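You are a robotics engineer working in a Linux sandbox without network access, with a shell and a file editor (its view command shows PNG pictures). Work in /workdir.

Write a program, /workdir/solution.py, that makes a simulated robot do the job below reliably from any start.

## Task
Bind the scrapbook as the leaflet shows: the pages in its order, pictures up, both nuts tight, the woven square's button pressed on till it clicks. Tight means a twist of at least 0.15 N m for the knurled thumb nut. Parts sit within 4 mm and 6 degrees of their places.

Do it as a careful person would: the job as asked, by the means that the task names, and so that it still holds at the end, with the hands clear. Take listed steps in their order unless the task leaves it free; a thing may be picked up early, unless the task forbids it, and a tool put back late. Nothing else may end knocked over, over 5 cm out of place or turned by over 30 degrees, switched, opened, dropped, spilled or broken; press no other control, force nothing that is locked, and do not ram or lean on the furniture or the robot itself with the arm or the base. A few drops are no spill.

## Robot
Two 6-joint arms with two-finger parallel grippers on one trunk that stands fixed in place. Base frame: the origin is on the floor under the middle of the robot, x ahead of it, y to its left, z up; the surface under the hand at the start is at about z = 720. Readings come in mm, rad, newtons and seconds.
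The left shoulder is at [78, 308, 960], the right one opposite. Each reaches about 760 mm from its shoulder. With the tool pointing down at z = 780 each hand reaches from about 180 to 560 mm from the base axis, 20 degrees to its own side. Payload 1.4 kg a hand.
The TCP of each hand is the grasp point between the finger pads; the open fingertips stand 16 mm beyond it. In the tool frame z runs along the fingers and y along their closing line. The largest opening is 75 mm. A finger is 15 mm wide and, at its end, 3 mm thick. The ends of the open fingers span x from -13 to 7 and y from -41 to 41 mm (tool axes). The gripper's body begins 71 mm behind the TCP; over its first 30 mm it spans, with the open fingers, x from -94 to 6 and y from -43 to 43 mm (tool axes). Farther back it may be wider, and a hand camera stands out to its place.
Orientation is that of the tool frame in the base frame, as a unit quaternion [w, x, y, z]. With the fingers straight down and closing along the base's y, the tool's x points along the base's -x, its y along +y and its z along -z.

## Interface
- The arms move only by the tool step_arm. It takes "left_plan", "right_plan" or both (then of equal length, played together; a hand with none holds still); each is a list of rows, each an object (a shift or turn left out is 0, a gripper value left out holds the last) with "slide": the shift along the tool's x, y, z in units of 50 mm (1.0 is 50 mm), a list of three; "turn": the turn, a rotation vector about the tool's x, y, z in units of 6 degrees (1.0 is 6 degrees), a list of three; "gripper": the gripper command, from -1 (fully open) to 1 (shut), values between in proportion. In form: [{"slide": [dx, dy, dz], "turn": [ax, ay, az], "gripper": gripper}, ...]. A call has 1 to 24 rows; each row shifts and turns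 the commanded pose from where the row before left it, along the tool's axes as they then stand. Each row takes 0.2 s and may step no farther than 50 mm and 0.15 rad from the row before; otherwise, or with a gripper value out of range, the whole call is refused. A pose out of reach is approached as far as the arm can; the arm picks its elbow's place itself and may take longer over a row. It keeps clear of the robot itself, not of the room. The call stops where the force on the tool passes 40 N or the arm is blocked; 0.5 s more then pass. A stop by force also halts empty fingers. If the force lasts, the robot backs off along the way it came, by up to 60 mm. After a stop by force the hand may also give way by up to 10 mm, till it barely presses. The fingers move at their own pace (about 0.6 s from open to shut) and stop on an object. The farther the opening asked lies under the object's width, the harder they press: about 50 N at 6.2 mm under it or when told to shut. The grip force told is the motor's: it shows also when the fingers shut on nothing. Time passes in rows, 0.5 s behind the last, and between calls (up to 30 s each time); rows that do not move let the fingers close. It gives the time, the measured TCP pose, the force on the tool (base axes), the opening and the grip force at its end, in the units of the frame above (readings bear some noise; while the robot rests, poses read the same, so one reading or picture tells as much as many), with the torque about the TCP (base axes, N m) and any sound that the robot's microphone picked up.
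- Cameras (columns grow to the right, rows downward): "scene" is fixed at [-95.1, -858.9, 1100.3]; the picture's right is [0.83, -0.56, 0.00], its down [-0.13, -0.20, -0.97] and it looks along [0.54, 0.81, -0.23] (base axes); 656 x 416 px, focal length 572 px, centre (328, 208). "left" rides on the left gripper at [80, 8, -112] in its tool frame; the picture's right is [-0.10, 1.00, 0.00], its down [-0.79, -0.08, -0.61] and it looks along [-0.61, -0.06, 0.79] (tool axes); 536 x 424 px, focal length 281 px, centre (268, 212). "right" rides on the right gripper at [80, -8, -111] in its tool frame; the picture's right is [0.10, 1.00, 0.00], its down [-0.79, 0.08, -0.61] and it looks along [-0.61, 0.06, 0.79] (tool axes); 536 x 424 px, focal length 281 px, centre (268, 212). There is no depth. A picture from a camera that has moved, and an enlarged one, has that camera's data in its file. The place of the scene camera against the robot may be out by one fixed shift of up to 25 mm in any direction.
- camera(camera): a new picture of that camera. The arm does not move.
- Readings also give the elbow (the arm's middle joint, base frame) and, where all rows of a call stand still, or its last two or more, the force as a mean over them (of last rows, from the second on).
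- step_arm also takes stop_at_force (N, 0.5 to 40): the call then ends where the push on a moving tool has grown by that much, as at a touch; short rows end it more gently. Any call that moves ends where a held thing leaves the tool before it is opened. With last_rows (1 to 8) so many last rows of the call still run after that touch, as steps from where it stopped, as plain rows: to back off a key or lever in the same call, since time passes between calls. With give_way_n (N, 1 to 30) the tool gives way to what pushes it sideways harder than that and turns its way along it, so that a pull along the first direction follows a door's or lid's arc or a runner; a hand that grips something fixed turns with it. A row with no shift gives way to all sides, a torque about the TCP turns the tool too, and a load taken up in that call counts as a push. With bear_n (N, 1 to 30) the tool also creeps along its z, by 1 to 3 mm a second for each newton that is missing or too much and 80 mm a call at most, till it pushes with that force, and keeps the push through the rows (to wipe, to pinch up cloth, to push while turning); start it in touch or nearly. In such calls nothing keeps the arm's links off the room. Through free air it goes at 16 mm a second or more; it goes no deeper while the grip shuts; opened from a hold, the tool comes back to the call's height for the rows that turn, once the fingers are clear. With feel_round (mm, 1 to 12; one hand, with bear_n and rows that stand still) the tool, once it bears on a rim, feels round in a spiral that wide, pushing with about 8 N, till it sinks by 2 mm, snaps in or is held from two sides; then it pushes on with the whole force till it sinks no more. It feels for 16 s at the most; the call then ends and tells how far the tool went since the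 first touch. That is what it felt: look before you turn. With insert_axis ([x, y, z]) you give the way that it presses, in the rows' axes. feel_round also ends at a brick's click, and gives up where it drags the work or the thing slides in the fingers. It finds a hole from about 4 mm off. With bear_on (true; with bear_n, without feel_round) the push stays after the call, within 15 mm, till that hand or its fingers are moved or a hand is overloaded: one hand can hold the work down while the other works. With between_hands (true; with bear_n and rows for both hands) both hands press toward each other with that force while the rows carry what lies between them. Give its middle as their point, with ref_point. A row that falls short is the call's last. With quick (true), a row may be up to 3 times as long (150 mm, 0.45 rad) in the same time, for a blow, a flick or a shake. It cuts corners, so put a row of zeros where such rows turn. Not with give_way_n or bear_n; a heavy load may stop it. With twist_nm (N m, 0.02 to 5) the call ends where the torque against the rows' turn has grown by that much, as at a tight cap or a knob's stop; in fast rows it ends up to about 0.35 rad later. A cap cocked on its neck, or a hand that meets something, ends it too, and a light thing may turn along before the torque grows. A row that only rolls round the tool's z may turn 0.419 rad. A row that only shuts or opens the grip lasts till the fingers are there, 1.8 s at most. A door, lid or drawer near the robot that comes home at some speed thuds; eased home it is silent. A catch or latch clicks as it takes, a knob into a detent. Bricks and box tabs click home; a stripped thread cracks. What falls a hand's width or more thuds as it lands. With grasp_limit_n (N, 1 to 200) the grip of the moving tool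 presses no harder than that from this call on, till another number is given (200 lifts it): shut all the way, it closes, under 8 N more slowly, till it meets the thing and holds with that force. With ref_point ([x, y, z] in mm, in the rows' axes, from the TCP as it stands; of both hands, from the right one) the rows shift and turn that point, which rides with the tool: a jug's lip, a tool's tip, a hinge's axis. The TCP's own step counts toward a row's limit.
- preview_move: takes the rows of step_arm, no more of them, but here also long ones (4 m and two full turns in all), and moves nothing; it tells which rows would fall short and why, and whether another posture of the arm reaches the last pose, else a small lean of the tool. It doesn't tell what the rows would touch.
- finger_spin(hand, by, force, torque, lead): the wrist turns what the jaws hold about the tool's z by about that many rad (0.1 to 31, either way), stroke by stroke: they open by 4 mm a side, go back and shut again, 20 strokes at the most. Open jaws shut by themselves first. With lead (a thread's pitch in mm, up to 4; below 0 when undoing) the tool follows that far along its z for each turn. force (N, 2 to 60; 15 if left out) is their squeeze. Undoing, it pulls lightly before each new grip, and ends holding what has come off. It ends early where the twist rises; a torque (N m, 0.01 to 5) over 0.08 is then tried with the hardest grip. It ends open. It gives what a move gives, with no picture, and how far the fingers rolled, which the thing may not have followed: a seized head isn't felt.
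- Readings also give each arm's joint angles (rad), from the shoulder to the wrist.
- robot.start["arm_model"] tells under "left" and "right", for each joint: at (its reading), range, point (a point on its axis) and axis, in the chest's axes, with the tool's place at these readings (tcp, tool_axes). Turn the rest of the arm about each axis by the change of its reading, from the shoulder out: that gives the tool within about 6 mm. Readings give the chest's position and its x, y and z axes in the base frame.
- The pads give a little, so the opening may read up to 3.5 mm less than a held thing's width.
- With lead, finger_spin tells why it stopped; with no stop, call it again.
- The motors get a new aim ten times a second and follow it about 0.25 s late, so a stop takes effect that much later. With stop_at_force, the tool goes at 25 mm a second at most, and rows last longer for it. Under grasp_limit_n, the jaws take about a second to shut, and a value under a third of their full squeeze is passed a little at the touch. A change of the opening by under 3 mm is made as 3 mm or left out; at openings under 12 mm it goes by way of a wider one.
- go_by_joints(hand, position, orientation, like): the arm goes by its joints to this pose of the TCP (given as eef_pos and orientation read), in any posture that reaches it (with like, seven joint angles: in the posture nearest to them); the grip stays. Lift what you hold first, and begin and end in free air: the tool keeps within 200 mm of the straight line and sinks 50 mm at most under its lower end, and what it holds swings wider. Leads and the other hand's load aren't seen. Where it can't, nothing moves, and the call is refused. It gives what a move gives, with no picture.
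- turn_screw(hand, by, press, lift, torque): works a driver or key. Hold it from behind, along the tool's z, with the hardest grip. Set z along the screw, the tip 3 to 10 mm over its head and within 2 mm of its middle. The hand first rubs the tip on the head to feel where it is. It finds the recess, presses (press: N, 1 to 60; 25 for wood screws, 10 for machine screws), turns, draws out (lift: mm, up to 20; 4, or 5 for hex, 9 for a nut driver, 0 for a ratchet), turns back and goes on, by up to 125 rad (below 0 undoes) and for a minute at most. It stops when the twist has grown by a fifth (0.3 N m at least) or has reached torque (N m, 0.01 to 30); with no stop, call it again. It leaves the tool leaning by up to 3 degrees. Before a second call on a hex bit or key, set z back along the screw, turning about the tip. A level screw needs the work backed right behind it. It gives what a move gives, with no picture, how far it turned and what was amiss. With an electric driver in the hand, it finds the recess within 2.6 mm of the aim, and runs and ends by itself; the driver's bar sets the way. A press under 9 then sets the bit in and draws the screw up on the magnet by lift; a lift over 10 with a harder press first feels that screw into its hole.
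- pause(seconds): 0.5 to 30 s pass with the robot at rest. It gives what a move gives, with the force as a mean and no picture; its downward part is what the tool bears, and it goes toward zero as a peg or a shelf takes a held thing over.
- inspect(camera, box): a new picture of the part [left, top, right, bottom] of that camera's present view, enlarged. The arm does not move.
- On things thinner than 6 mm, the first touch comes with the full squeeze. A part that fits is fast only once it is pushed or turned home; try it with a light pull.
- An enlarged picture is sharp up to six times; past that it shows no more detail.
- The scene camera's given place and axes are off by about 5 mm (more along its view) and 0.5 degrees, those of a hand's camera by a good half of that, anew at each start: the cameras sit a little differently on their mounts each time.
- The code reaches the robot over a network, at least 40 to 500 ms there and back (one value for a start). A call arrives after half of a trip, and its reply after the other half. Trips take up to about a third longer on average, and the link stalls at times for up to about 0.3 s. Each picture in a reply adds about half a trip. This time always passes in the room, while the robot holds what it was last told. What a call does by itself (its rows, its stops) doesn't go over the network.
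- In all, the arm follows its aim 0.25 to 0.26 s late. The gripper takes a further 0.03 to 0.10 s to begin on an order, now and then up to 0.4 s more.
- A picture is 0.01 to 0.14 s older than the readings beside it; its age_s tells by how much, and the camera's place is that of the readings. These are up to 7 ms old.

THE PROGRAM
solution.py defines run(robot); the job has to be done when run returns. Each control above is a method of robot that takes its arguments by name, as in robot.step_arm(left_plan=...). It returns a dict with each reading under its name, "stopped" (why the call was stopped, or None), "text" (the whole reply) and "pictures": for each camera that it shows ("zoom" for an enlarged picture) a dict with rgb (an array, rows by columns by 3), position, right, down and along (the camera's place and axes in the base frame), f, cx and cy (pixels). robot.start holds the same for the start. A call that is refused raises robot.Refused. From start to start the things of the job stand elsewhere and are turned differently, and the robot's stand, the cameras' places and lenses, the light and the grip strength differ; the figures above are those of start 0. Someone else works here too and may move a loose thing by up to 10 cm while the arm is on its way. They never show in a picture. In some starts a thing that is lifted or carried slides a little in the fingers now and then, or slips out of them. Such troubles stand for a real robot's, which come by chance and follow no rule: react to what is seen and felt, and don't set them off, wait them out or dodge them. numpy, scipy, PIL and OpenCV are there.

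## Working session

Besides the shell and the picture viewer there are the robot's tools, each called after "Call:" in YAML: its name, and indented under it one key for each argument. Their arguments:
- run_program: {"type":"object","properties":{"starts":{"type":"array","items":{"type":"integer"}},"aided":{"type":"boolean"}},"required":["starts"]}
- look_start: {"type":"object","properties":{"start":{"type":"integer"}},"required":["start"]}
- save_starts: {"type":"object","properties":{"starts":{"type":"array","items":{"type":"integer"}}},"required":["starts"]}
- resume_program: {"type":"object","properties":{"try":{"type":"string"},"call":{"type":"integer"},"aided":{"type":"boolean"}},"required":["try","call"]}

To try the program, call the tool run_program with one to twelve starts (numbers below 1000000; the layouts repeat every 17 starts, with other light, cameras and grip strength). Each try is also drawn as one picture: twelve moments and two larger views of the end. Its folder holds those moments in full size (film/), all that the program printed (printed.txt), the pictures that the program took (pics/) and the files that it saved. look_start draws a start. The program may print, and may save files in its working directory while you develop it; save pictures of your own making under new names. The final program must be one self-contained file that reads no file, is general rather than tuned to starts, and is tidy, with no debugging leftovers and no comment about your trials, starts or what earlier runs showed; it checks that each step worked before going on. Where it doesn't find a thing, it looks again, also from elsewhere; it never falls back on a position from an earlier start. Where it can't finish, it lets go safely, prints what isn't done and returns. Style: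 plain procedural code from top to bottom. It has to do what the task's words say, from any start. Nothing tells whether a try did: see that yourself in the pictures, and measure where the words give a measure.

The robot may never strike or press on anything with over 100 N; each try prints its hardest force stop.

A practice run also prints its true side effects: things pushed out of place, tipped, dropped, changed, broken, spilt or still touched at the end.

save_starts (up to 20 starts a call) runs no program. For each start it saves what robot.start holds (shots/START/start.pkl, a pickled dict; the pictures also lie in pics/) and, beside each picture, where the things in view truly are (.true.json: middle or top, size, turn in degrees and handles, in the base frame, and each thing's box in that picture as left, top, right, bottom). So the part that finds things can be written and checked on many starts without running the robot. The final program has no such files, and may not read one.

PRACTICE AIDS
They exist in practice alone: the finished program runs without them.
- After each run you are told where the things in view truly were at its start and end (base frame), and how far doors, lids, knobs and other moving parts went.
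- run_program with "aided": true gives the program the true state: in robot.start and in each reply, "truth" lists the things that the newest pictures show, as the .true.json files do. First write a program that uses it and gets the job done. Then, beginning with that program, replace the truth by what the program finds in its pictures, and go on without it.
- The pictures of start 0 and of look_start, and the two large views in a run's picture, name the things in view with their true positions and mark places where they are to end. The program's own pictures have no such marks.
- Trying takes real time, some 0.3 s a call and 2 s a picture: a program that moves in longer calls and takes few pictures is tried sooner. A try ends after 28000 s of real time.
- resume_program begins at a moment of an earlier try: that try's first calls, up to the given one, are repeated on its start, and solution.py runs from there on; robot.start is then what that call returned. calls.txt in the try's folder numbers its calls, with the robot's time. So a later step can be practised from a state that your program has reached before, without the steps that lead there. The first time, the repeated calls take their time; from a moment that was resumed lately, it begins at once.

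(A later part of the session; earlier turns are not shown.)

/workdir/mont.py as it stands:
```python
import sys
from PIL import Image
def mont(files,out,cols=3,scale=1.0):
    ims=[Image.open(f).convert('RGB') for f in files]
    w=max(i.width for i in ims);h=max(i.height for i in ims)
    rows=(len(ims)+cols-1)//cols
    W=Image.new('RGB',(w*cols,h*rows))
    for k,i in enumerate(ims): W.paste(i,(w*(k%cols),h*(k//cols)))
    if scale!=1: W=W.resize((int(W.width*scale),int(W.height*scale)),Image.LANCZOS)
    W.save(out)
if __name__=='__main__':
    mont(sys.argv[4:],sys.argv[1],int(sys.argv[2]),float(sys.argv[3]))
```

```bash
cd /workdir; cat > kin.py <<'EOF'
import numpy as np, pickle
from scipy.spatial.transform import Rotation as Rot
np.set_printoptions(precision=2, suppress=True, linewidth=200)
J=[0,1,3,4,5,6]
def qR(q): return Rot.from_quat([q[1],q[2],q[3],q[0]]).as_matrix()
def rod(a,t):
    K=np.array([[0,-a[2],a[1]],[a[2],0,-a[0]],[-a[1],a[0],0]])
    return np.eye(3)+np.sin(t)*K+(1-np.cos(t))*K@K
def model(start,h):
    m=start['arm_model'][h]
    ax=np.array(m['axis'])[J]; ax/=np.linalg.norm(ax,axis=1)[:,None]
    U,_,V=np.linalg.svd(np.array(m['tool_axes']).T)
    return dict(at=np.array(m['at'])[J],rng=np.array(m['range'])[J],pt=np.array(m['point'])[J]+[0,0,960],ax=ax,tcp=np.array(m['tcp'])+[0,0,960],R=U@V)
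def fk(m,q,full=False):
    R=np.eye(3);t=np.zeros(3);P=[];A=[]
    for i in range(6):
        P.append(R@m['pt'][i]+t);A.append(R@m['ax'][i])
        Ri=rod(m['ax'][i],q[i]-m['at'][i])
        t=t+R@(m['pt'][i]-Ri@m['pt'][i]);R=R@Ri
    p=R@m['tcp']+t
    if full: return p,R@m['R'],np.array(P),np.array(A)
    return p,R@m['R']
def jac(m,q):
    p,R,P,A=fk(m,q,True)
    return p,R,np.vstack([np.cross(A,p-P).T,A.T])
def ik(m,p,R,q0,it=60):
    q=np.array(q0,float)
    for k in range(it):
        p1,R1,Jm=jac(m,q)
        e=np.r_[p-p1,200*Rot.from_matrix(R@R1.T).as_rotvec()]
        if np.linalg.norm(e)<0.01: break
        Jm[3:]*=200
        dq=np.linalg.solve(Jm.T@Jm+25*np.eye(6),Jm.T@e)
        dq*=min(1,0.3/np.abs(dq).max())
        q=np.clip(q+dq,m['rng'][:,0],m['rng'][:,1])
    return q,np.linalg.norm(e)
EOF
python3 -c "
from kin import *
for i in [0,3,7]:
  s=pickle.load(open(f'shots/{i}/start.pkl','rb'))
  for h in ['left','right']:
    m=model(s,h)
    p,R,P,A=fk(m,[0,0,np.pi/2,np.pi/2,np.pi/2,0],True)
    print(h,p,R.ravel(),P.ravel(),A.ravel())
s=pickle.load(open(f'shots/0/start.pkl','rb'));m=model(s,'right')
print(fk(m,np.array([0.002, 0.25, 0.0, 1.468, 1.415, 1.569, -0.007])[J])[0],[354.3, -299.6, 998.6])
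print(fk(m,np.array([-0.653, 0.75, 0.0, 0.901, 1.473, 1.576, -0.653])[J])[0],[375.6, -576.1, 952.4])
for i in range(17):
  s=pickle.load(open(f'shots/{i}/start.pkl','rb'))
  o=[]
  for h in ['left','right']:
    c=s['pictures'][h];R=qR(s[h+'_orientation']);p=np.array(s[h+'_eef_pos'])
    o+=[R.T@(c['position']-p),(R.T@c['along']).round(2),c['f']]
  print(i,*o)
"

```

```text
left [ 280.96  299.97 1043.66] [-1. -0. -0. -0.  1. -0.  0. -0. -1.] [  60.    300.    919.1    79.98  299.99  960.     79.99  300.03 1224.01  325.02  300.   1284.    364.53  299.94 1210.01  324.98  300.03 1174.69] [ 0.  0. -1.  0.  1.  0.  0.  1. -0.  0.  1. -0.  1. -0. -0.  0.  0.  1.]
right [ 281.03 -299.97 1043.73] [-1. -0.  0. -0.  1. -0. -0. -0. -1.] [  60.   -300.    919.1    80.01 -299.92  960.     79.96 -299.99 1224.03  325.   -299.98 1284.05  364.49 -299.96 1209.99  324.98 -300.03 1174.75] [ 0.  0.  1. -0.  1.  0. -0.  1.  0. -0.  1.  0. -1. -0. -0.  0. -0. -1.]
left [ 280.95  300.02 1043.68] [-1.  0.  0.  0.  1.  0. -0.  0. -1.] [  60.    300.    919.1    80.    299.96  960.     80.02  299.94 1224.    324.97  299.93 1284.05  364.45  299.96 1210.04  324.94  299.95 1174.75] [ 0.  0. -1.  0.  1.  0.  0.  1.  0.  0.  1. -0.  1. -0.  0.  0. -0.  1.]
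right [ 280.99 -299.97 1043.71] [-1.  0.  0.  0.  1. -0. -0. -0. -1.] [  60.   -300.    919.1    79.96 -300.01  960.     79.97 -300.02 1224.06  325.02 -299.96 1284.02  364.48 -300.02 1210.02  324.98 -299.98 1174.72] [ 0.  0.  1.  0.  1.  0.  0.  1. -0.  0.  1.  0. -1.  0. -0.  0. -0. -1.]
left [ 281.    300.01 1043.68] [-1. -0. -0. -0.  1.  0.  0.  0. -1.] [  60.    300.    919.1    79.97  299.99  960.     80.02  299.97 1224.05  324.99  299.94 1284.02  364.52  300.01 1209.98  324.96  300.   1174.71] [ 0.  0. -1. -0.  1.  0. -0.  1.  0. -0.  1.  0.  1.  0.  0. -0. -0.  1.]
right [ 281.06 -300.01 1043.68] [-1.  0.  0.  0.  1.  0. -0.  0. -1.] [  60.   -300.    919.1    79.97 -300.    960.     80.01 -299.96 1224.    325.   -299.97 1284.05  364.46 -299.99 1210.01  324.99 -300.05 1174.74] [ 0.  0.  1.  0.  1.  0.  0.  1. -0.  0.  1. -0. -1.  0. -0.  0.  0. -1.]
[ 354.57 -299.38  998.57] [354.3, -299.6, 998.6]
[ 375.48 -576.01  952.67] [375.6, -576.1, 952.4]
0 [  79.45    7.49 -111.3 ] [-0.61 -0.06  0.79] 280.9 [  79.45   -8.62 -110.48] [-0.61  0.06  0.79] 280.9
1 [  80.      8.46 -111.39] [-0.61 -0.06  0.79] 280.9 [  79.06   -6.84 -110.64] [-0.61  0.06  0.79] 280.9
2 [  79.69    7.34 -111.59] [-0.61 -0.06  0.79] 280.9 [  80.15   -8.52 -109.88] [-0.61  0.06  0.79] 280.9
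3 [  80.42    7.46 -111.69] [-0.61 -0.06  0.79] 280.9 [  81.36   -7.22 -110.62] [-0.61  0.06  0.79] 280.9
4 [  80.25    8.34 -111.78] [-0.61 -0.06  0.79] 280.9 [  79.35   -6.91 -110.73] [-0.61  0.06  0.79] 280.9
5 [  80.31    6.97 -111.54] [-0.61 -0.06  0.79] 280.9 [  81.21   -8.63 -110.34] [-0.61  0.06  0.79] 280.9
6 [  79.28    8.07 -112.03] [-0.61 -0.06  0.79] 280.9 [  79.21   -7.72 -110.5 ] [-0.61  0.06  0.79] 280.9
7 [  79.95    7.53 -111.45] [-0.61 -0.06  0.79] 280.9 [  80.55   -8.77 -110.75] [-0.61  0.06  0.79] 280.9
8 [  80.07    8.21 -111.71] [-0.61 -0.06  0.79] 280.9 [  79.78   -6.79 -110.78] [-0.61  0.06  0.79] 280.9
9 [  79.89    8.78 -111.33] [-0.61 -0.06  0.79] 280.9 [  78.7    -7.34 -110.67] [-0.61  0.06  0.79] 280.9
10 [  80.83    7.52 -111.44] [-0.61 -0.06  0.79] 280.9 [  80.97   -7.25 -110.52] [-0.61  0.06  0.79] 280.9
11 [  80.8     8.43 -111.56] [-0.61 -0.06  0.79] 280.9 [  80.52   -6.64 -110.68] [-0.61  0.06  0.79] 280.9
12 [  79.59    8.26 -111.65] [-0.61 -0.06  0.79] 280.9 [  78.92   -8.05 -110.81] [-0.61  0.06  0.79] 280.9
13 [  80.73    7.62 -111.62] [-0.61 -0.06  0.79] 280.9 [  80.68   -7.66 -110.84] [-0.61  0.06  0.79] 280.9
14 [  80.24    8.54 -111.34] [-0.61 -0.06  0.79] 280.9 [  79.8    -6.95 -110.99] [-0.61  0.06  0.79] 280.9
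15 [  79.98    8.2  -111.47] [-0.61 -0.06  0.79] 280.9 [  79.26   -7.37 -110.79] [-0.61  0.06  0.79] 280.9
16 [  79.5     8.56 -111.36] [-0.61 -0.06  0.79] 280.9 [  78.9    -7.28 -110.51] [-0.61  0.06  0.79] 280.9
```

```bash
cd /workdir; cat > base.py <<'EOF'
import numpy as np, time, json, pickle
import cv2
from scipy.spatial.transform import Rotation as Rot
from PIL import Image
np.set_printoptions(precision=2, suppress=True, linewidth=200)
J=[0,1,3,4,5,6]
S={}
def qR(q): return Rot.from_quat([q[1],q[2],q[3],q[0]]).as_matrix()
def rod(a,t):
    K=np.array([[0,-a[2],a[1]],[a[2],0,-a[0]],[-a[1],a[0],0]])
    return np.eye(3)+np.sin(t)*K+(1-np.cos(t))*K@K
def Rx(d): return rod([1,0,0],np.radians(d))
def Ry(d): return rod([0,1,0],np.radians(d))
def Rz(d): return rod([0,0,1],np.radians(d))
def logR(R): return Rot.from_matrix(R).as_rotvec()
def expR(v): return Rot.from_rotvec(v).as_matrix()
DOWN=np.diag([-1.,1,-1])
def model(start,h):
    m=start['arm_model'][h]
    ax=np.array(m['axis'])[J]; ax/=np.linalg.norm(ax,axis=1)[:,None]
    U,_,V=np.linalg.svd(np.array(m['tool_axes']).T)
    return dict(at=np.array(m['at'])[J],rng=np.array(m['range'])[J],pt=np.array(m['point'])[J]+[0,0,960],ax=ax,tcp=np.array(m['tcp'])+[0,0,960],R=U@V)
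def fk(m,q,full=False):
    R=np.eye(3);t=np.zeros(3);P=[];A=[]
    for i in range(6):
        P.append(R@m['pt'][i]+t);A.append(R@m['ax'][i])
        Ri=rod(m['ax'][i],q[i]-m['at'][i])
        t=t+R@(m['pt'][i]-Ri@m['pt'][i]);R=R@Ri
    p=R@m['tcp']+t
    if full: return p,R@m['R'],np.array(P),np.array(A)
    return p,R@m['R']
def jac(m,q):
    p,R,P,A=fk(m,q,True)
    return p,R,np.vstack([np.cross(A,p-P).T,A.T])
def ik(m,p,R,q0,it=60):
    q=np.array(q0,float)
    for k in range(it):
        p1,R1,Jm=jac(m,q)
        e=np.r_[p-p1,200*logR(R@R1.T)]
        if np.linalg.norm(e)<0.01: break
        Jm[3:]*=200
        dq=np.linalg.solve(Jm.T@Jm+25*np.eye(6),Jm.T@e)
        dq*=min(1,0.3/np.abs(dq).max())
        q=np.clip(q+dq,m['rng'][:,0],m['rng'][:,1])
    return q,np.linalg.norm(e)
def init(robot):
    S['robot']=robot; S['r']=robot.start; S['n']=0; S['log']=[]
    st=robot.start if 'arm_model' in robot.start else pickle.load(open('/workdir/shots/0/start.pkl','rb'))
    for h in ('left','right'):
        S[h]=dict(m=model(st,h)); S[h]['q']=joints(h)
def joints(h): return np.array(S['r'][h+'_joint angles'])[J]
def pose(h): return np.array(S['r'][h+'_eef_pos']),qR(S['r'][h+'_orientation'])
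def rows_for(h,qs):
    m=S[h]['m']; p,R=fk(m,S[h]['q']); rows=[]
    for q in qs:
        p1,R1=fk(m,q)
        rows.append({'slide':list(R.T@(p1-p)/50),'turn':list(np.degrees(logR(R.T@R1))/6)})
        p,R=p1,R1
    return rows
def play(h,qs,grip=None,**kw):
    for i in range(0,len(qs),24):
        part=qs[i:i+24]; rows=rows_for(h,part)
        if grip is not None: rows[0]['gripper']=grip
        S['r']=S['robot'].step_arm(**{h+'_plan':rows},**kw)
        S[h]['q']=np.array(part[-1])
        S['log'].append((h,np.array(part),{k:v for k,v in S['r'].items() if k not in('text','pictures')}))
        if S['r']['stopped']:
            print('STOP',S['r']['stopped']); return False
    return True
def jpath(h,q1,q0=None,mm=35,rad=0.12):
    m=S[h]['m']; q0=S[h]['q'] if q0 is None else q0
    n=1
    while True:
        qs=[q0+(q1-q0)*k/n for k in range(n+1)]
        P=[fk(m,q) for q in qs]
        w=max(max(np.linalg.norm(a[0]-b[0])/mm,np.linalg.norm(logR(a[1].T@b[1]))/rad) for a,b in zip(P,P[1:]))
        if w<=1: return qs[1:]
        n=max(n+1,int(np.ceil(n*w)))
def lpath(h,p1,R1,q0=None,mm=35,rad=0.12):
    m=S[h]['m']; q=S[h]['q'] if q0 is None else q0
    p0,R0=fk(m,q); v=logR(R0.T@R1); p1=np.array(p1,float)
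    n=int(max(1,np.ceil(np.linalg.norm(p1-p0)/mm),np.ceil(np.linalg.norm(v)/rad)))
    qs=[]
    for k in range(1,n+1):
        q,e=ik(m,p0+(p1-p0)*k/n,R0@expR(v*k/n),q)
        if e>1: print('ik err',e,q)
        qs.append(q)
    return qs
def solve(h,p,R):
    m=S[h]['m']; best=None
    b=m['pt'][0]; a=np.arctan2(p[1]-b[1],p[0]-b[0])*m['ax'][0][2]
    for q0 in (S[h]['q'],[a,0.6,1.3,1.2,1.57,0],[a,0.9,1.8,-0.5,1.57,1.4],[a,0.9,1.8,-0.5,1.57,-1.4]):
        q,e=ik(m,np.array(p,float),R,q0)
        if e<0.1: return q
        if best is None or e<best[0]: best=(e,q)
    print('no ik',p,best); return best[1]
def goj(h,p,R,**kw): return play(h,jpath(h,solve(h,p,R)),**kw)
def gol(h,p,R,mm=35,**kw): return play(h,lpath(h,p,R,mm=mm),**kw)
def snap(cam,box=None,name=None):
    r=S['robot'].camera(camera=cam) if box is None else S['robot'].inspect(camera=cam,box=[int(b) for b in box])
    p=r['pictures'][cam if box is None else 'zoom']
    if name:
        Image.fromarray(p['rgb']).save(name+'.png')
        pickle.dump(dict({k:v for k,v in p.items() if k!='rgb'},cam=cam,r={k:v for k,v in S['r'].items() if k not in('text','pictures')},truth=r.get('truth')),open(name+'.pkl','wb'))
    return p
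def show(tag,h):
    r=S['r']
    print(tag,r['time'],r[h+'_eef_pos'],'q',joints(h),'cmd-q mrad',((S[h]['q']-joints(h))*1000).round(0),'F',r.get(h+'_mean force',r[h+'_contact_force']),r[h+'_torque'],r[h+'_grip_width'],r[h+'_gripper_force'])
def project(c,P):
    d=np.array(P,float)-c['position']
    z=d@np.array(c['along'])
    return np.stack([c['cx']+c['f']*(d@np.array(c['right']))/z,c['cy']+c['f']*(d@np.array(c['down']))/z],-1)
def look_pose(h,target,dist,yaw=0,pitch=0,pix=(268,110)):
    c=S['robot'].start['pictures'][h] if h in S['robot'].start['pictures'] else None
    s=1 if h=='left' else -1
    pc=np.array([80,8*s,-111.]); right=np.array([-0.1*s,1,0]); down=np.array([-0.79,-0.08*s,-0.61]); along=np.array([-0.61,-0.06*s,0.79])
    d=along+right*(pix[0]-268)/281+down*(pix[1]-212)/281; d/=np.linalg.norm(d)
    R=Rz(yaw)@Ry(-pitch)@DOWN
    return np.array(target)-R@(pc+d*dist),R
EOF
cat > x1.py <<'EOF'
def run(robot):
    init(robot)
    B=np.array([445,17,739.])
    def zoomat(cam,c,P,w,name):
        u,v=project(c,P); snap(cam,[u-w,v-w*0.79,u+w,v+w*0.79],name)
    goj('left',[330,150,950],DOWN); show('a','left'); snap('left',name='L0')
    for k,(T,yaw,d) in enumerate([(B+[0,56,0],-40,230),((485,232,737),0,220),((374,302,739),0,220)]):
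        p,R=look_pose('left',T,d,yaw=yaw); print(p)
        goj('left',p,R); show('b','left'); c=snap('left',name='L%d'%(k+1)); zoomat('left',c,T,90,'L%dz'%(k+1))
    goj('left',[330,250,850],DOWN); show('b','left')
    c=snap('scene',name='S0'); zoomat('scene',c,[340,250,900],140,'S0z')
    goj('left',[330,250,850],Rz(-60)@DOWN); show('b','left')
    zoomat('scene',c,[340,250,900],140,'S1z')
    goj('left',[330,250,850],Rz(30)@DOWN,grip=1); show('b','left')
    zoomat('scene',c,[340,250,900],140,'S2z'); snap('left',name='L5')
    goj('right',[400,-208,960],DOWN); show('c','right'); snap('right',name='R0')
    goj('right',[300,-208,940],DOWN); show('c','right'); snap('right',name='R1')
    goj('right',[400,-300,960],Rz(90)@DOWN); show('c','right'); snap('right',name='R2')
EOF
cat base.py x1.py > solution.py
```

```text
(no output)
```

Call:
run_program:
  starts: [13]
  aided: true

```text
start 13: the program ran to its end; ended at 24 s after 25 calls; force stops 0; side effects: none; picture: runs/004_start13/film.png
truly, at the start (base frame, mm): red scrapbook page middle [516.0, -208.0, 797.0], turned 180.0 degrees; spine spacer middle [485.0, 320.0, 735.0], turned -91.0 degrees; orange scrapbook page middle [348.0, -208.0, 797.0], turned 180.0 degrees; spine spacer middle [485.0, 276.0, 735.0], turned -90.0 degrees; yellow scrapbook page middle [432.0, -208.0, 797.0], turned 180.0 degrees; spine spacer middle [485.0, 232.0, 735.0], turned -89.0 degrees; green scrapbook page middle [474.0, -208.0, 797.0], turned -180.0 degrees; spine spacer middle [485.0, 188.0, 735.0], turned -91.0 degrees; purple scrapbook page middle [390.0, -208.0, 797.0], turned -180.0 degrees; spine spacer middle [485.0, 144.0, 735.0], turned -90.0 degrees; scrapbook front cover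 middle [555.0, -208.0, 792.0], turned 180.0 degrees; woven square middle [374.0, 302.0, 737.0], turned -91.0 degrees; wooden button middle [351.0, 89.0, 725.0], turned 10.0 degrees; knurled thumb nut middle [528.0, -54.0, 726.0], turned 145.0 degrees; knurled thumb nut middle [319.0, 22.0, 726.0], turned -27.0 degrees; long stem middle [490.0, -498.0, 791.0], turned -90.0 degrees
truly, at the end (base frame, mm): red scrapbook page middle [516.0, -208.0, 797.0], turned 180.0 degrees; spine spacer middle [485.0, 320.0, 735.0], turned -91.0 degrees; orange scrapbook page middle [348.0, -208.0, 797.0], turned 180.0 degrees; spine spacer middle [485.0, 276.0, 735.0], turned -90.0 degrees; yellow scrapbook page middle [432.0, -208.0, 797.0], turned 180.0 degrees; spine spacer middle [485.0, 232.0, 735.0], turned -89.0 degrees; green scrapbook page middle [474.0, -208.0, 797.0], turned -180.0 degrees; spine spacer middle [485.0, 188.0, 735.0], turned -91.0 degrees; purple scrapbook page middle [390.0, -208.0, 797.0], turned -180.0 degrees; spine spacer middle [485.0, 144.0, 735.0], turned -90.0 degrees; scrapbook front cover middle [555.0, -208.0, 792.0], turned 180.0 degrees; woven square middle [374.0, 302.0, 737.0], turned -91.0 degrees; wooden button middle [351.0, 89.0, 725.0], turned 10.0 degrees; knurled thumb nut middle [528.0, -54.0, 726.0], turned 145.0 degrees; knurled thumb nut middle [319.0, 22.0, 726.0], turned -27.0 degrees; short stem middle [490.0, -348.0, 771.0], turned -90.0 degrees
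a 0.8 [330.4, 149.7, 949.3] q [0.44 0.3  1.59 1.25 1.56 0.44] cmd-q mrad [  2. -10.  10.  -8.   7.  10.] F [4.6, -1.2, 0.5] [-0.02, 0.05, -0.04] 75.1 0.1
[451.84  65.57 846.99]
b 2.8 [453.0, 67.6, 852.4] q [ 0.55  1.02  0.81  1.29  1.57 -0.14] cmd-q mrad [  7.  24. -22.  12.   2.  -7.] F [-5.9, 3.9, -0.2] [-0.01, -0.04, 0.03] 75.1 0.0
[498.06 230.41 835.47]
b 5.2 [497.0, 230.5, 829.2] q [0.14 0.98 0.98 1.19 1.57 0.14] cmd-q mrad [ -2. -17.   5.  -0.  -0.   5.] F [7.2, -0.9, 0.0] [-0.02, 0.04, -0.04] 75.1 0.0
[387.06 300.41 837.47]
b 7.3 [388.8, 300.7, 836.0] q [-0.    0.52  1.76  0.87  1.57  0.  ] cmd-q mrad [  1. -17.  18. -10.  -2.  -4.] F [2.9, -0.2, -1.4] [0.02, 0.07, 0.04] 75.1 0.1
b 9.0 [331.6, 252.1, 849.5] q [0.15 0.31 2.01 0.83 1.57 0.15] cmd-q mrad [  6. -12.  13.  -9.  -0.   6.] F [3.4, 0.5, -0.4] [0.0, 0.02, 0.01] 75.1 0.0
b 11.9 [330.3, 250.5, 848.0] q [ 0.29  0.26  2.08  0.81  1.57 -0.74] cmd-q mrad [  3. -11.   3.   3.  -2. -10.] F [2.6, 0.8, -0.2] [0.02, 0.03, 0.02] 75.1 0.1
b 15.5 [328.8, 248.7, 849.4] q [0.1  0.27 2.06 0.81 1.57 0.61] cmd-q mrad [-6.  3. -6.  3. -0.  7.] F [-1.8, 0.3, 0.1] [0.0, -0.01, -0.07] 0.0 38.3
c 18.6 [399.7, -210.5, 963.3] q [0.23 0.47 1.31 1.36 1.57 0.22] cmd-q mrad [ 6. 12. -4.  1.  4. 12.] F [-2.2, 0.0, -2.0] [0.0, -0.06, 0.02] 75.1 0.0
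c 20.2 [299.9, -206.4, 938.9] q [0.32 0.12 1.86 1.17 1.57 0.31] cmd-q mrad [ -3. -11.   4.  -3.   5.   1.] F [4.1, 0.9, 0.1] [-0.01, 0.06, 0.02] 75.1 0.0
c 23.9 [399.9, -298.3, 959.5] q [ 0.13  0.27  1.61  1.26  1.57 -1.44] cmd-q mrad [ -4.   7. -12.  13.  -0.  -7.] F [-2.2, 0.5, -0.4] [0.01, 0.02, -0.02] 75.1 0.1
```

```bash
cd /workdir; d=runs/004_start13; python3 mont.py pics/a.png 3 1 $d/L{1,2,3,1z,2z,3z,0,5}.png; python3 mont.py pics/b.png 3 1 $d/S{0z,1z,2z}.png $d/R{0,1,2}.png
```

```text
(no output)
```

View /workdir/pics/a.png

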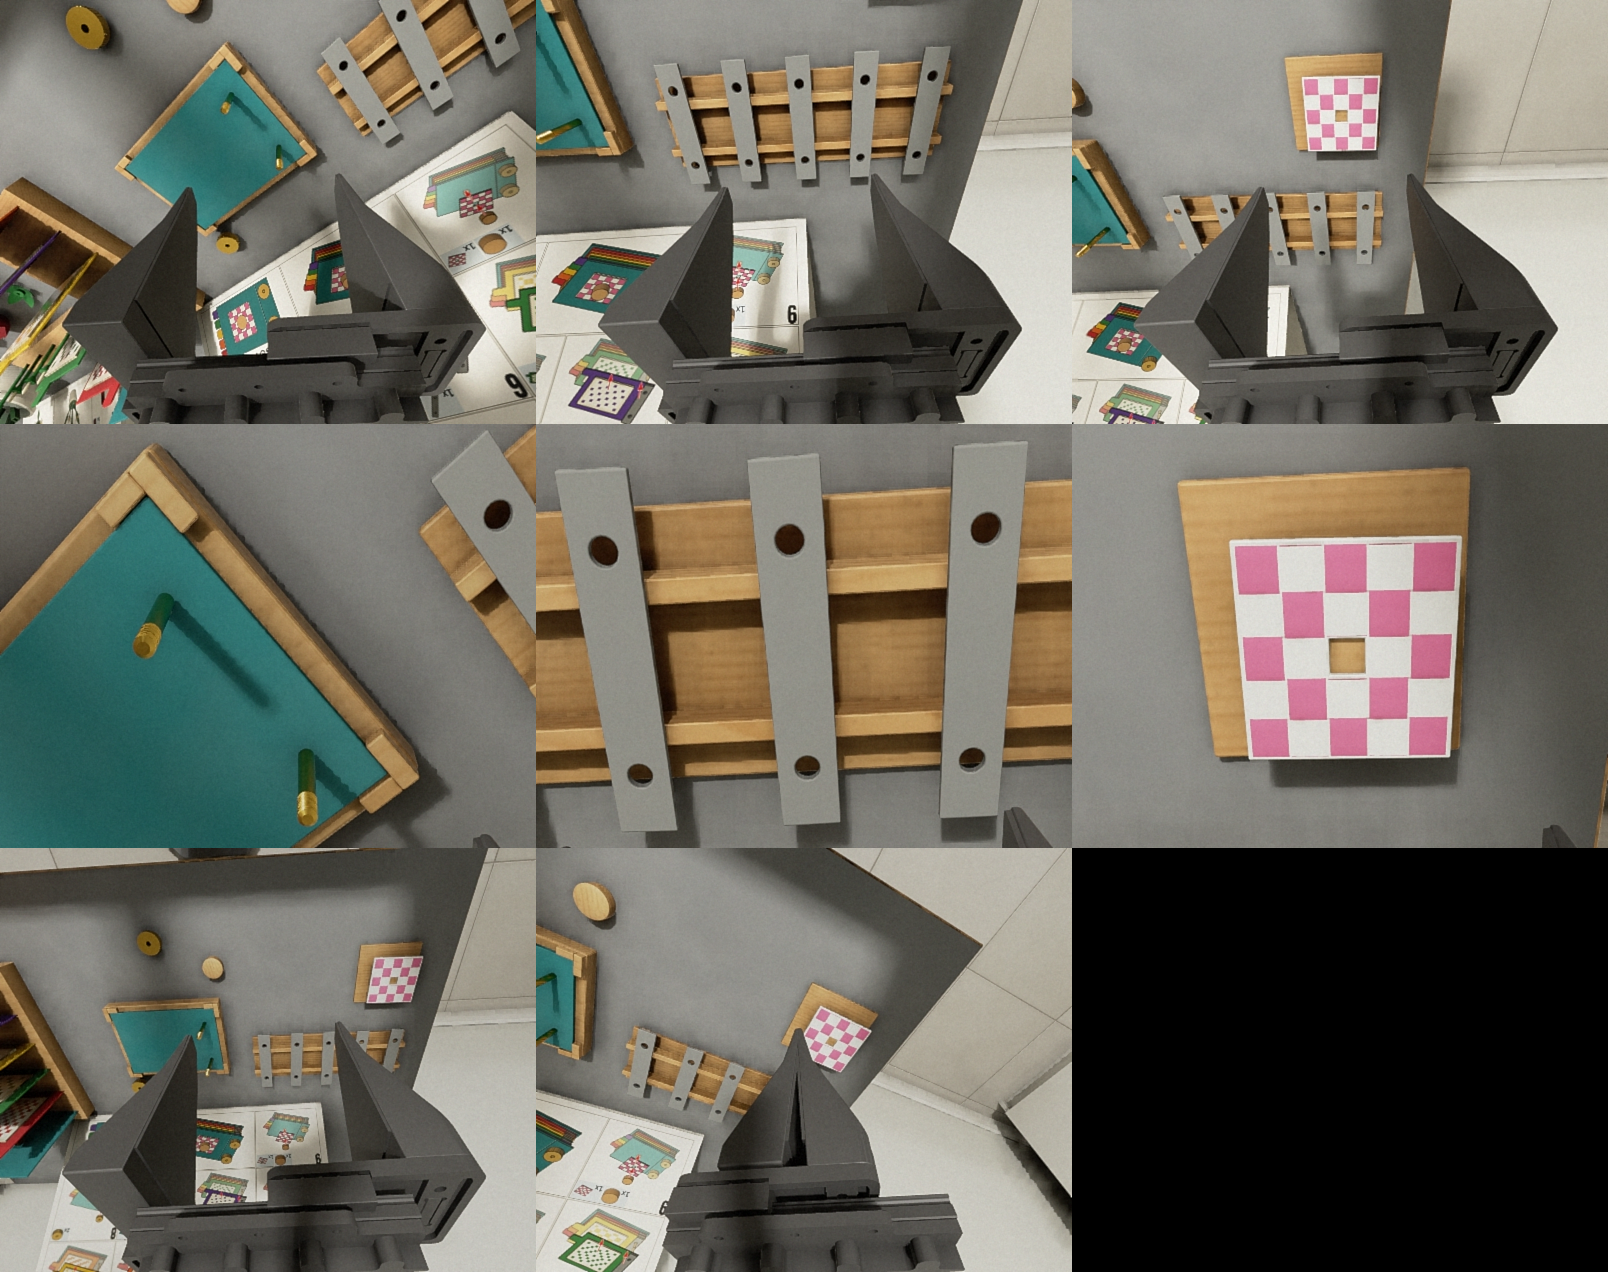

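View /workdir/pics/b.png

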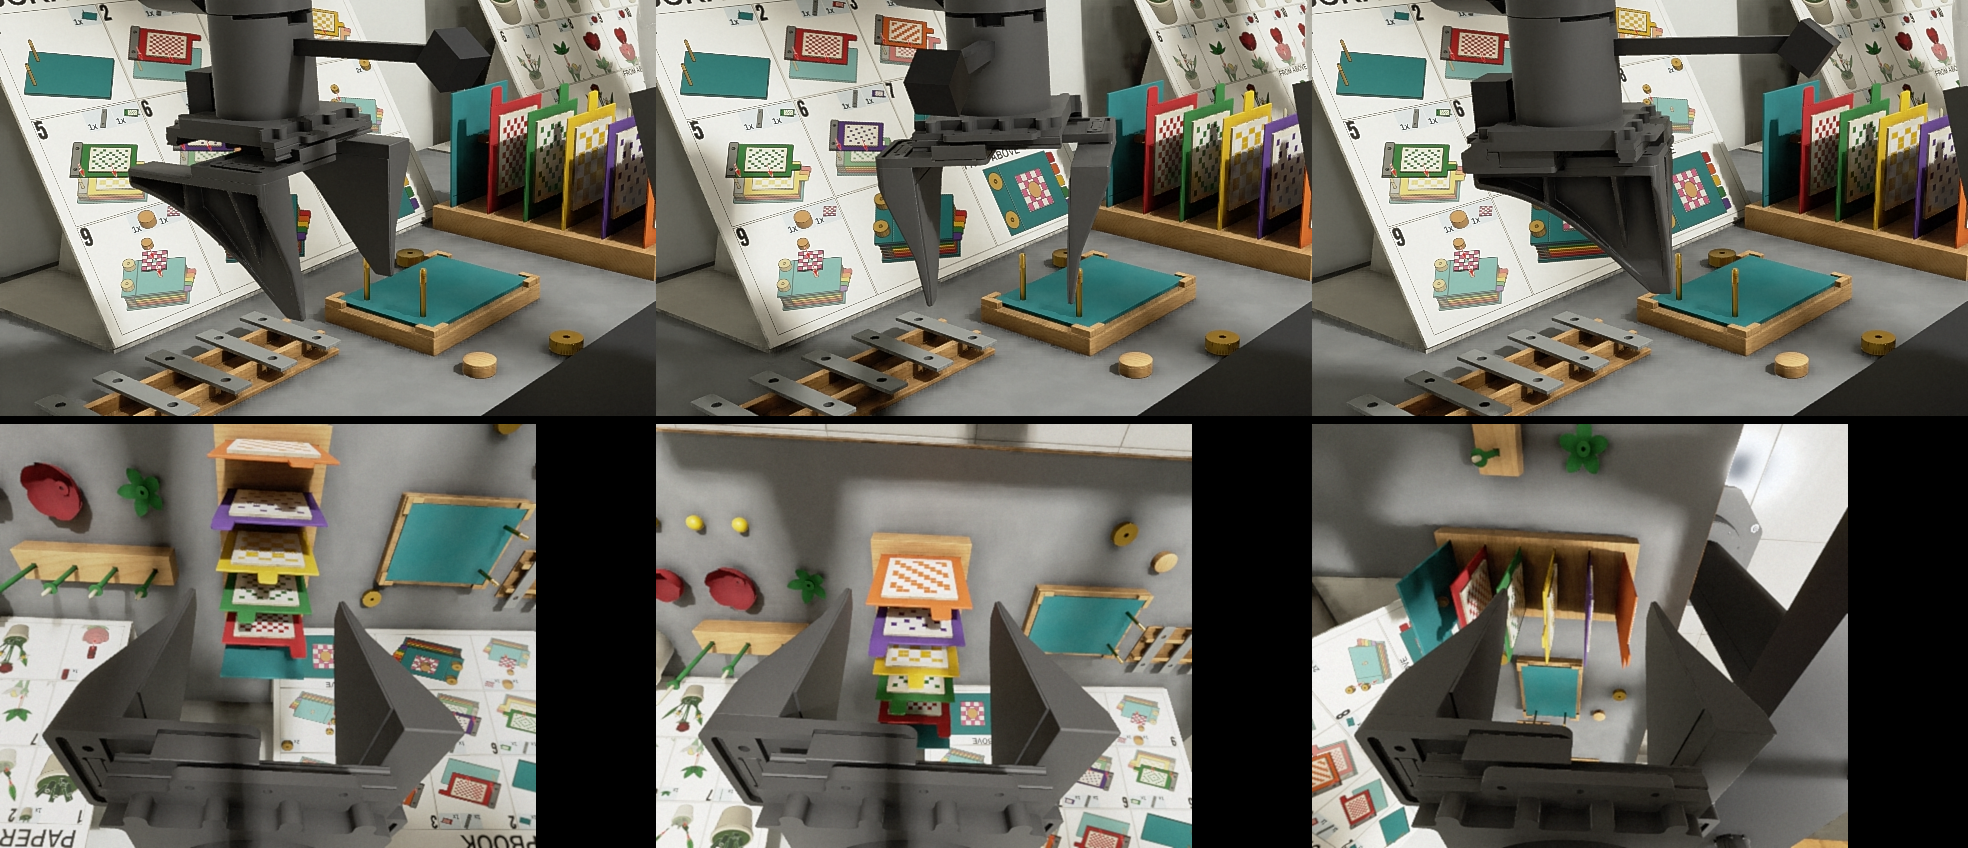

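```bash
cd /workdir; cat > t1.py <<'EOF'
from base import *
def ray(c,u,v):
    d=np.array(c['along'])+np.array(c['right'])*(u-c['cx'])/c['f']+np.array(c['down'])*(v-c['cy'])/c['f']
    return np.array(c['position']),d/np.linalg.norm(d)
def tri(rs):
    A=sum(np.eye(3)-np.outer(d,d) for p,d in rs); b=sum((np.eye(3)-np.outer(d,d))@p for p,d in rs)
    return np.linalg.solve(A,b)
def onz(c,u,v,z):
    p,d=ray(c,u,v); return p+d*(z-p[2])/d[2]
if __name__=='__main__':
    sc=lambda i: pickle.load(open(f'shots/{i}/start.pkl','rb'))['pictures']['scene']
    print(tri([ray(sc(4),355,331),ray(sc(7),413,350),ray(sc(12),417,290),ray(sc(16),344,346),ray(sc(15),458,334)]))
    print(tri([ray(sc(12),417,329),ray(sc(16),346,378),ray(sc(15),456,412)]))
    d='runs/004_start13/'
    L=lambda n: pickle.load(open(d+n+'.pkl','rb'))
    c=L('L2z')
    H=cv2.getPerspectiveTransform(np.float32([[212,36],[283,29],[304,398],[247,402]]),np.float32([[-8,-45],[8,-45],[8,45],[-8,45]]))
    print(cv2.perspectiveTransform(np.float32([[[253.5,115],[271,343],[238,116],[269,114]]]),H))
    print('spacer mid read', onz(c,253.5,115,737),onz(c,271,343,737))
    c=L('L3z'); print([onz(c,*p,739) for p in [(158,116),(390,111),(378,333),(177,335),(275,233),(257,214),(293,213)]])
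    c=L('L1z'); print('posts foot',onz(c,163,176,739),onz(c,305,333,739),'tops',onz(c,144,226,777),onz(c,307,393,777), 'corners',onz(c,147,72,739),onz(c,394,352,739))
    for t in c['truth']: print(t)
EOF
python3 t1.py | cut -c1-220 | head -12; python3 - <<'EOF'
from PIL import Image
im=Image.open('/workdir/runs/004_start13/S1z.png').crop((200,0,480,330)).resize((840,990),Image.LANCZOS)
im2=Image.open('/workdir/runs/004_start13/S2z.png').crop((130,0,540,330)).resize((1230,990),Image.LANCZOS)
W=Image.new('RGB',(2070,990));W.paste(im,(0,0));W.paste(im2,(840,0));W.resize((1380,660)).save('/workdir/pics/a.png')
EOF
```

```text
[230.96 169.37 722.8 ]
[210.88 120.33 593.94]
[[[ -0.05 -28.06]
  [ -0.02  28.22]
  [ -3.7  -28.16]
  [  3.6  -27.97]]]
spacer mid read [461.96 230.85 737.  ] [519.06 228.95 737.  ]
[array([348.56, 278.56, 739.  ]), array([352.38, 331.64, 739.  ]), array([406.97, 328.1 , 739.  ]), array([402.6, 274.3, 739. ]), array([377.75, 302.95, 739.  ]), array([372.71, 298.96, 739.  ]), array([373.27, 307.78, 7
posts foot [419.2   60.14 739.  ] [476.67  56.07 739.  ] tops [418.92  60.06 777.  ] [474.95  56.85 777.  ] corners [400.93  75.65 739.  ] [499.53  70.53 739.  ]
{'name': 'red scrapbook page', 'centre': [516.0, -208.0, 797.0], 'size': [143.0, 90.0, 5.0], 'yaw': 180.0, 'tilt': 91, 'foot_top_z': [726.0, 869.0]}
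{'name': 'spine spacer', 'centre': [485.0, 320.0, 735.0], 'size': [16.0, 90.0, 3.0], 'yaw': -91.0, 'tilt': 0, 'foot_top_z': [734.0, 737.0]}
{'name': 'orange scrapbook page', 'centre': [348.0, -208.0, 797.0], 'size': [143.0, 90.0, 5.0], 'yaw': 180.0, 'tilt': 91, 'foot_top_z': [726.0, 869.0]}
```

View /workdir/pics/a.png

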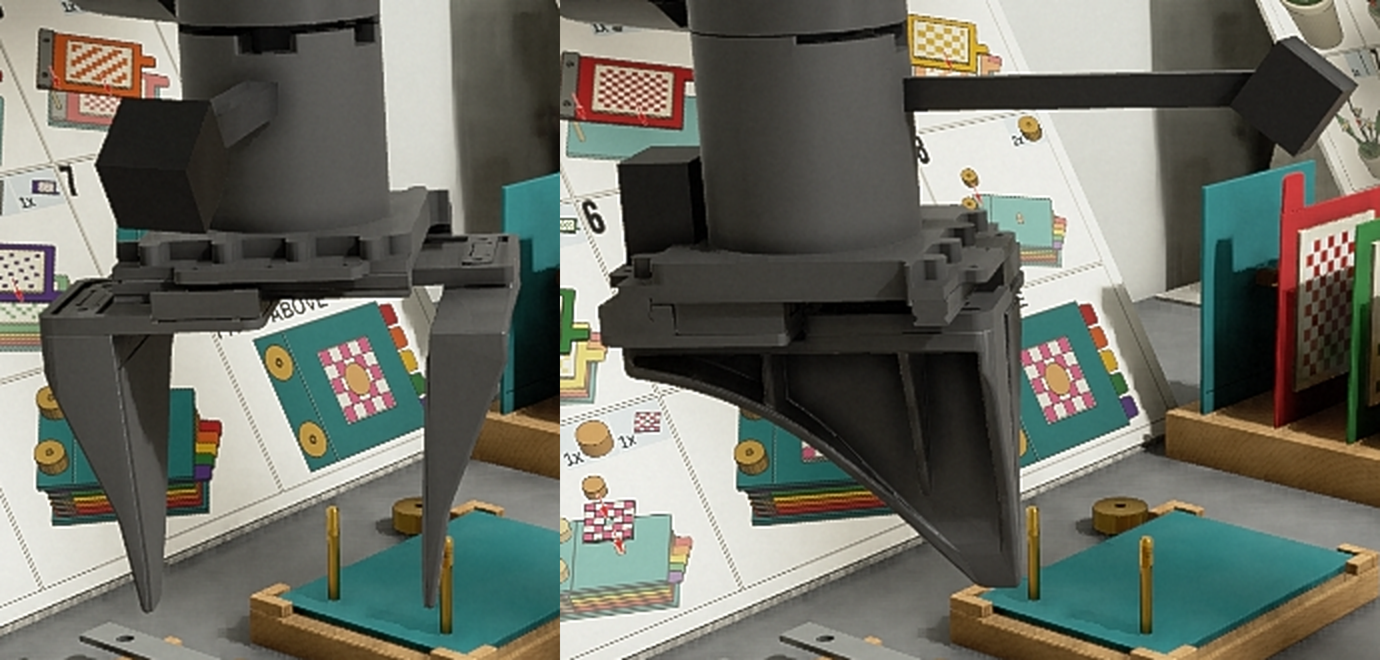

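```bash
cd /workdir; cat > t2.py <<'EOF'
from t1 import *
sc=lambda i: pickle.load(open(f'shots/{i}/start.pkl','rb'))['pictures']['scene']
for z in (840,850,860):
    print(z,[onz(sc(i),u,v,z)[:2] for i,u,v in [(4,355,331),(7,413,350),(12,417,290),(16,344,346),(0,310,311),(10,423,328),(13,286,374)]])
    print('  far',[onz(sc(i),u,v,z)[:2] for i,u,v in [(16,530,215),(16,258,316),(12,604,317),(3,190,236),(13,606,164)]])
c=sc(12)
for z in (790,800,810,820): print(z,project(c,[120,400,z]))
EOF
python3 t2.py; python3 - <<'EOF'
from PIL import Image
W=Image.new('RGB',(1500,700))
W.paste(Image.open('/workdir/shots/16/pics/000_scene.png').crop((160,60,560,410)).resize((800,700),Image.LANCZOS),(0,0))
W.paste(Image.open('/workdir/shots/12/pics/000_scene.png').crop((300,30,650,380)).resize((700,700),Image.LANCZOS),(800,0))
W.save('/workdir/pics/a.png')
EOF
```

```text
840 [array([228.44, 308.4 ]), array([169.27, 410.08]), array([175.37, 373.22]), array([-27.65, 379.7 ]), array([ 216.2, -356.2]), array([194.84, 330.57]), array([200.31, 388.85])]
  far [array([ -36.81, -529.5 ]), array([182.6 , 413.97]), array([-83.65, 367.49]), array([190.15, 140.27]), array([ 198.42, -623.92])]
850 [array([220.91, 322.72]), array([162.05, 428.81]), array([169.36, 397.59]), array([-36.52, 390.91]), array([ 204.24, -375.51]), array([186.41, 353.56]), array([189.45, 400.9 ])]
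  far [array([ -45.54, -504.65]), array([170.58, 424.66]), array([-81.83, 392.03]), array([185.74, 113.32]), array([ 187.64, -568.35])]
860 [array([213.38, 337.03]), array([154.82, 447.54]), array([163.34, 421.96]), array([-45.38, 402.12]), array([ 192.28, -394.82]), array([177.99, 376.56]), array([178.6 , 412.95])]
  far [array([ -54.26, -479.81]), array([158.56, 435.36]), array([-80.01, 416.57]), array([181.34,  86.37]), array([ 176.87, -512.78])]
790 [447.92 333.83]
800 [448.26 327.56]
810 [448.61 321.26]
820 [448.95 314.92]
```

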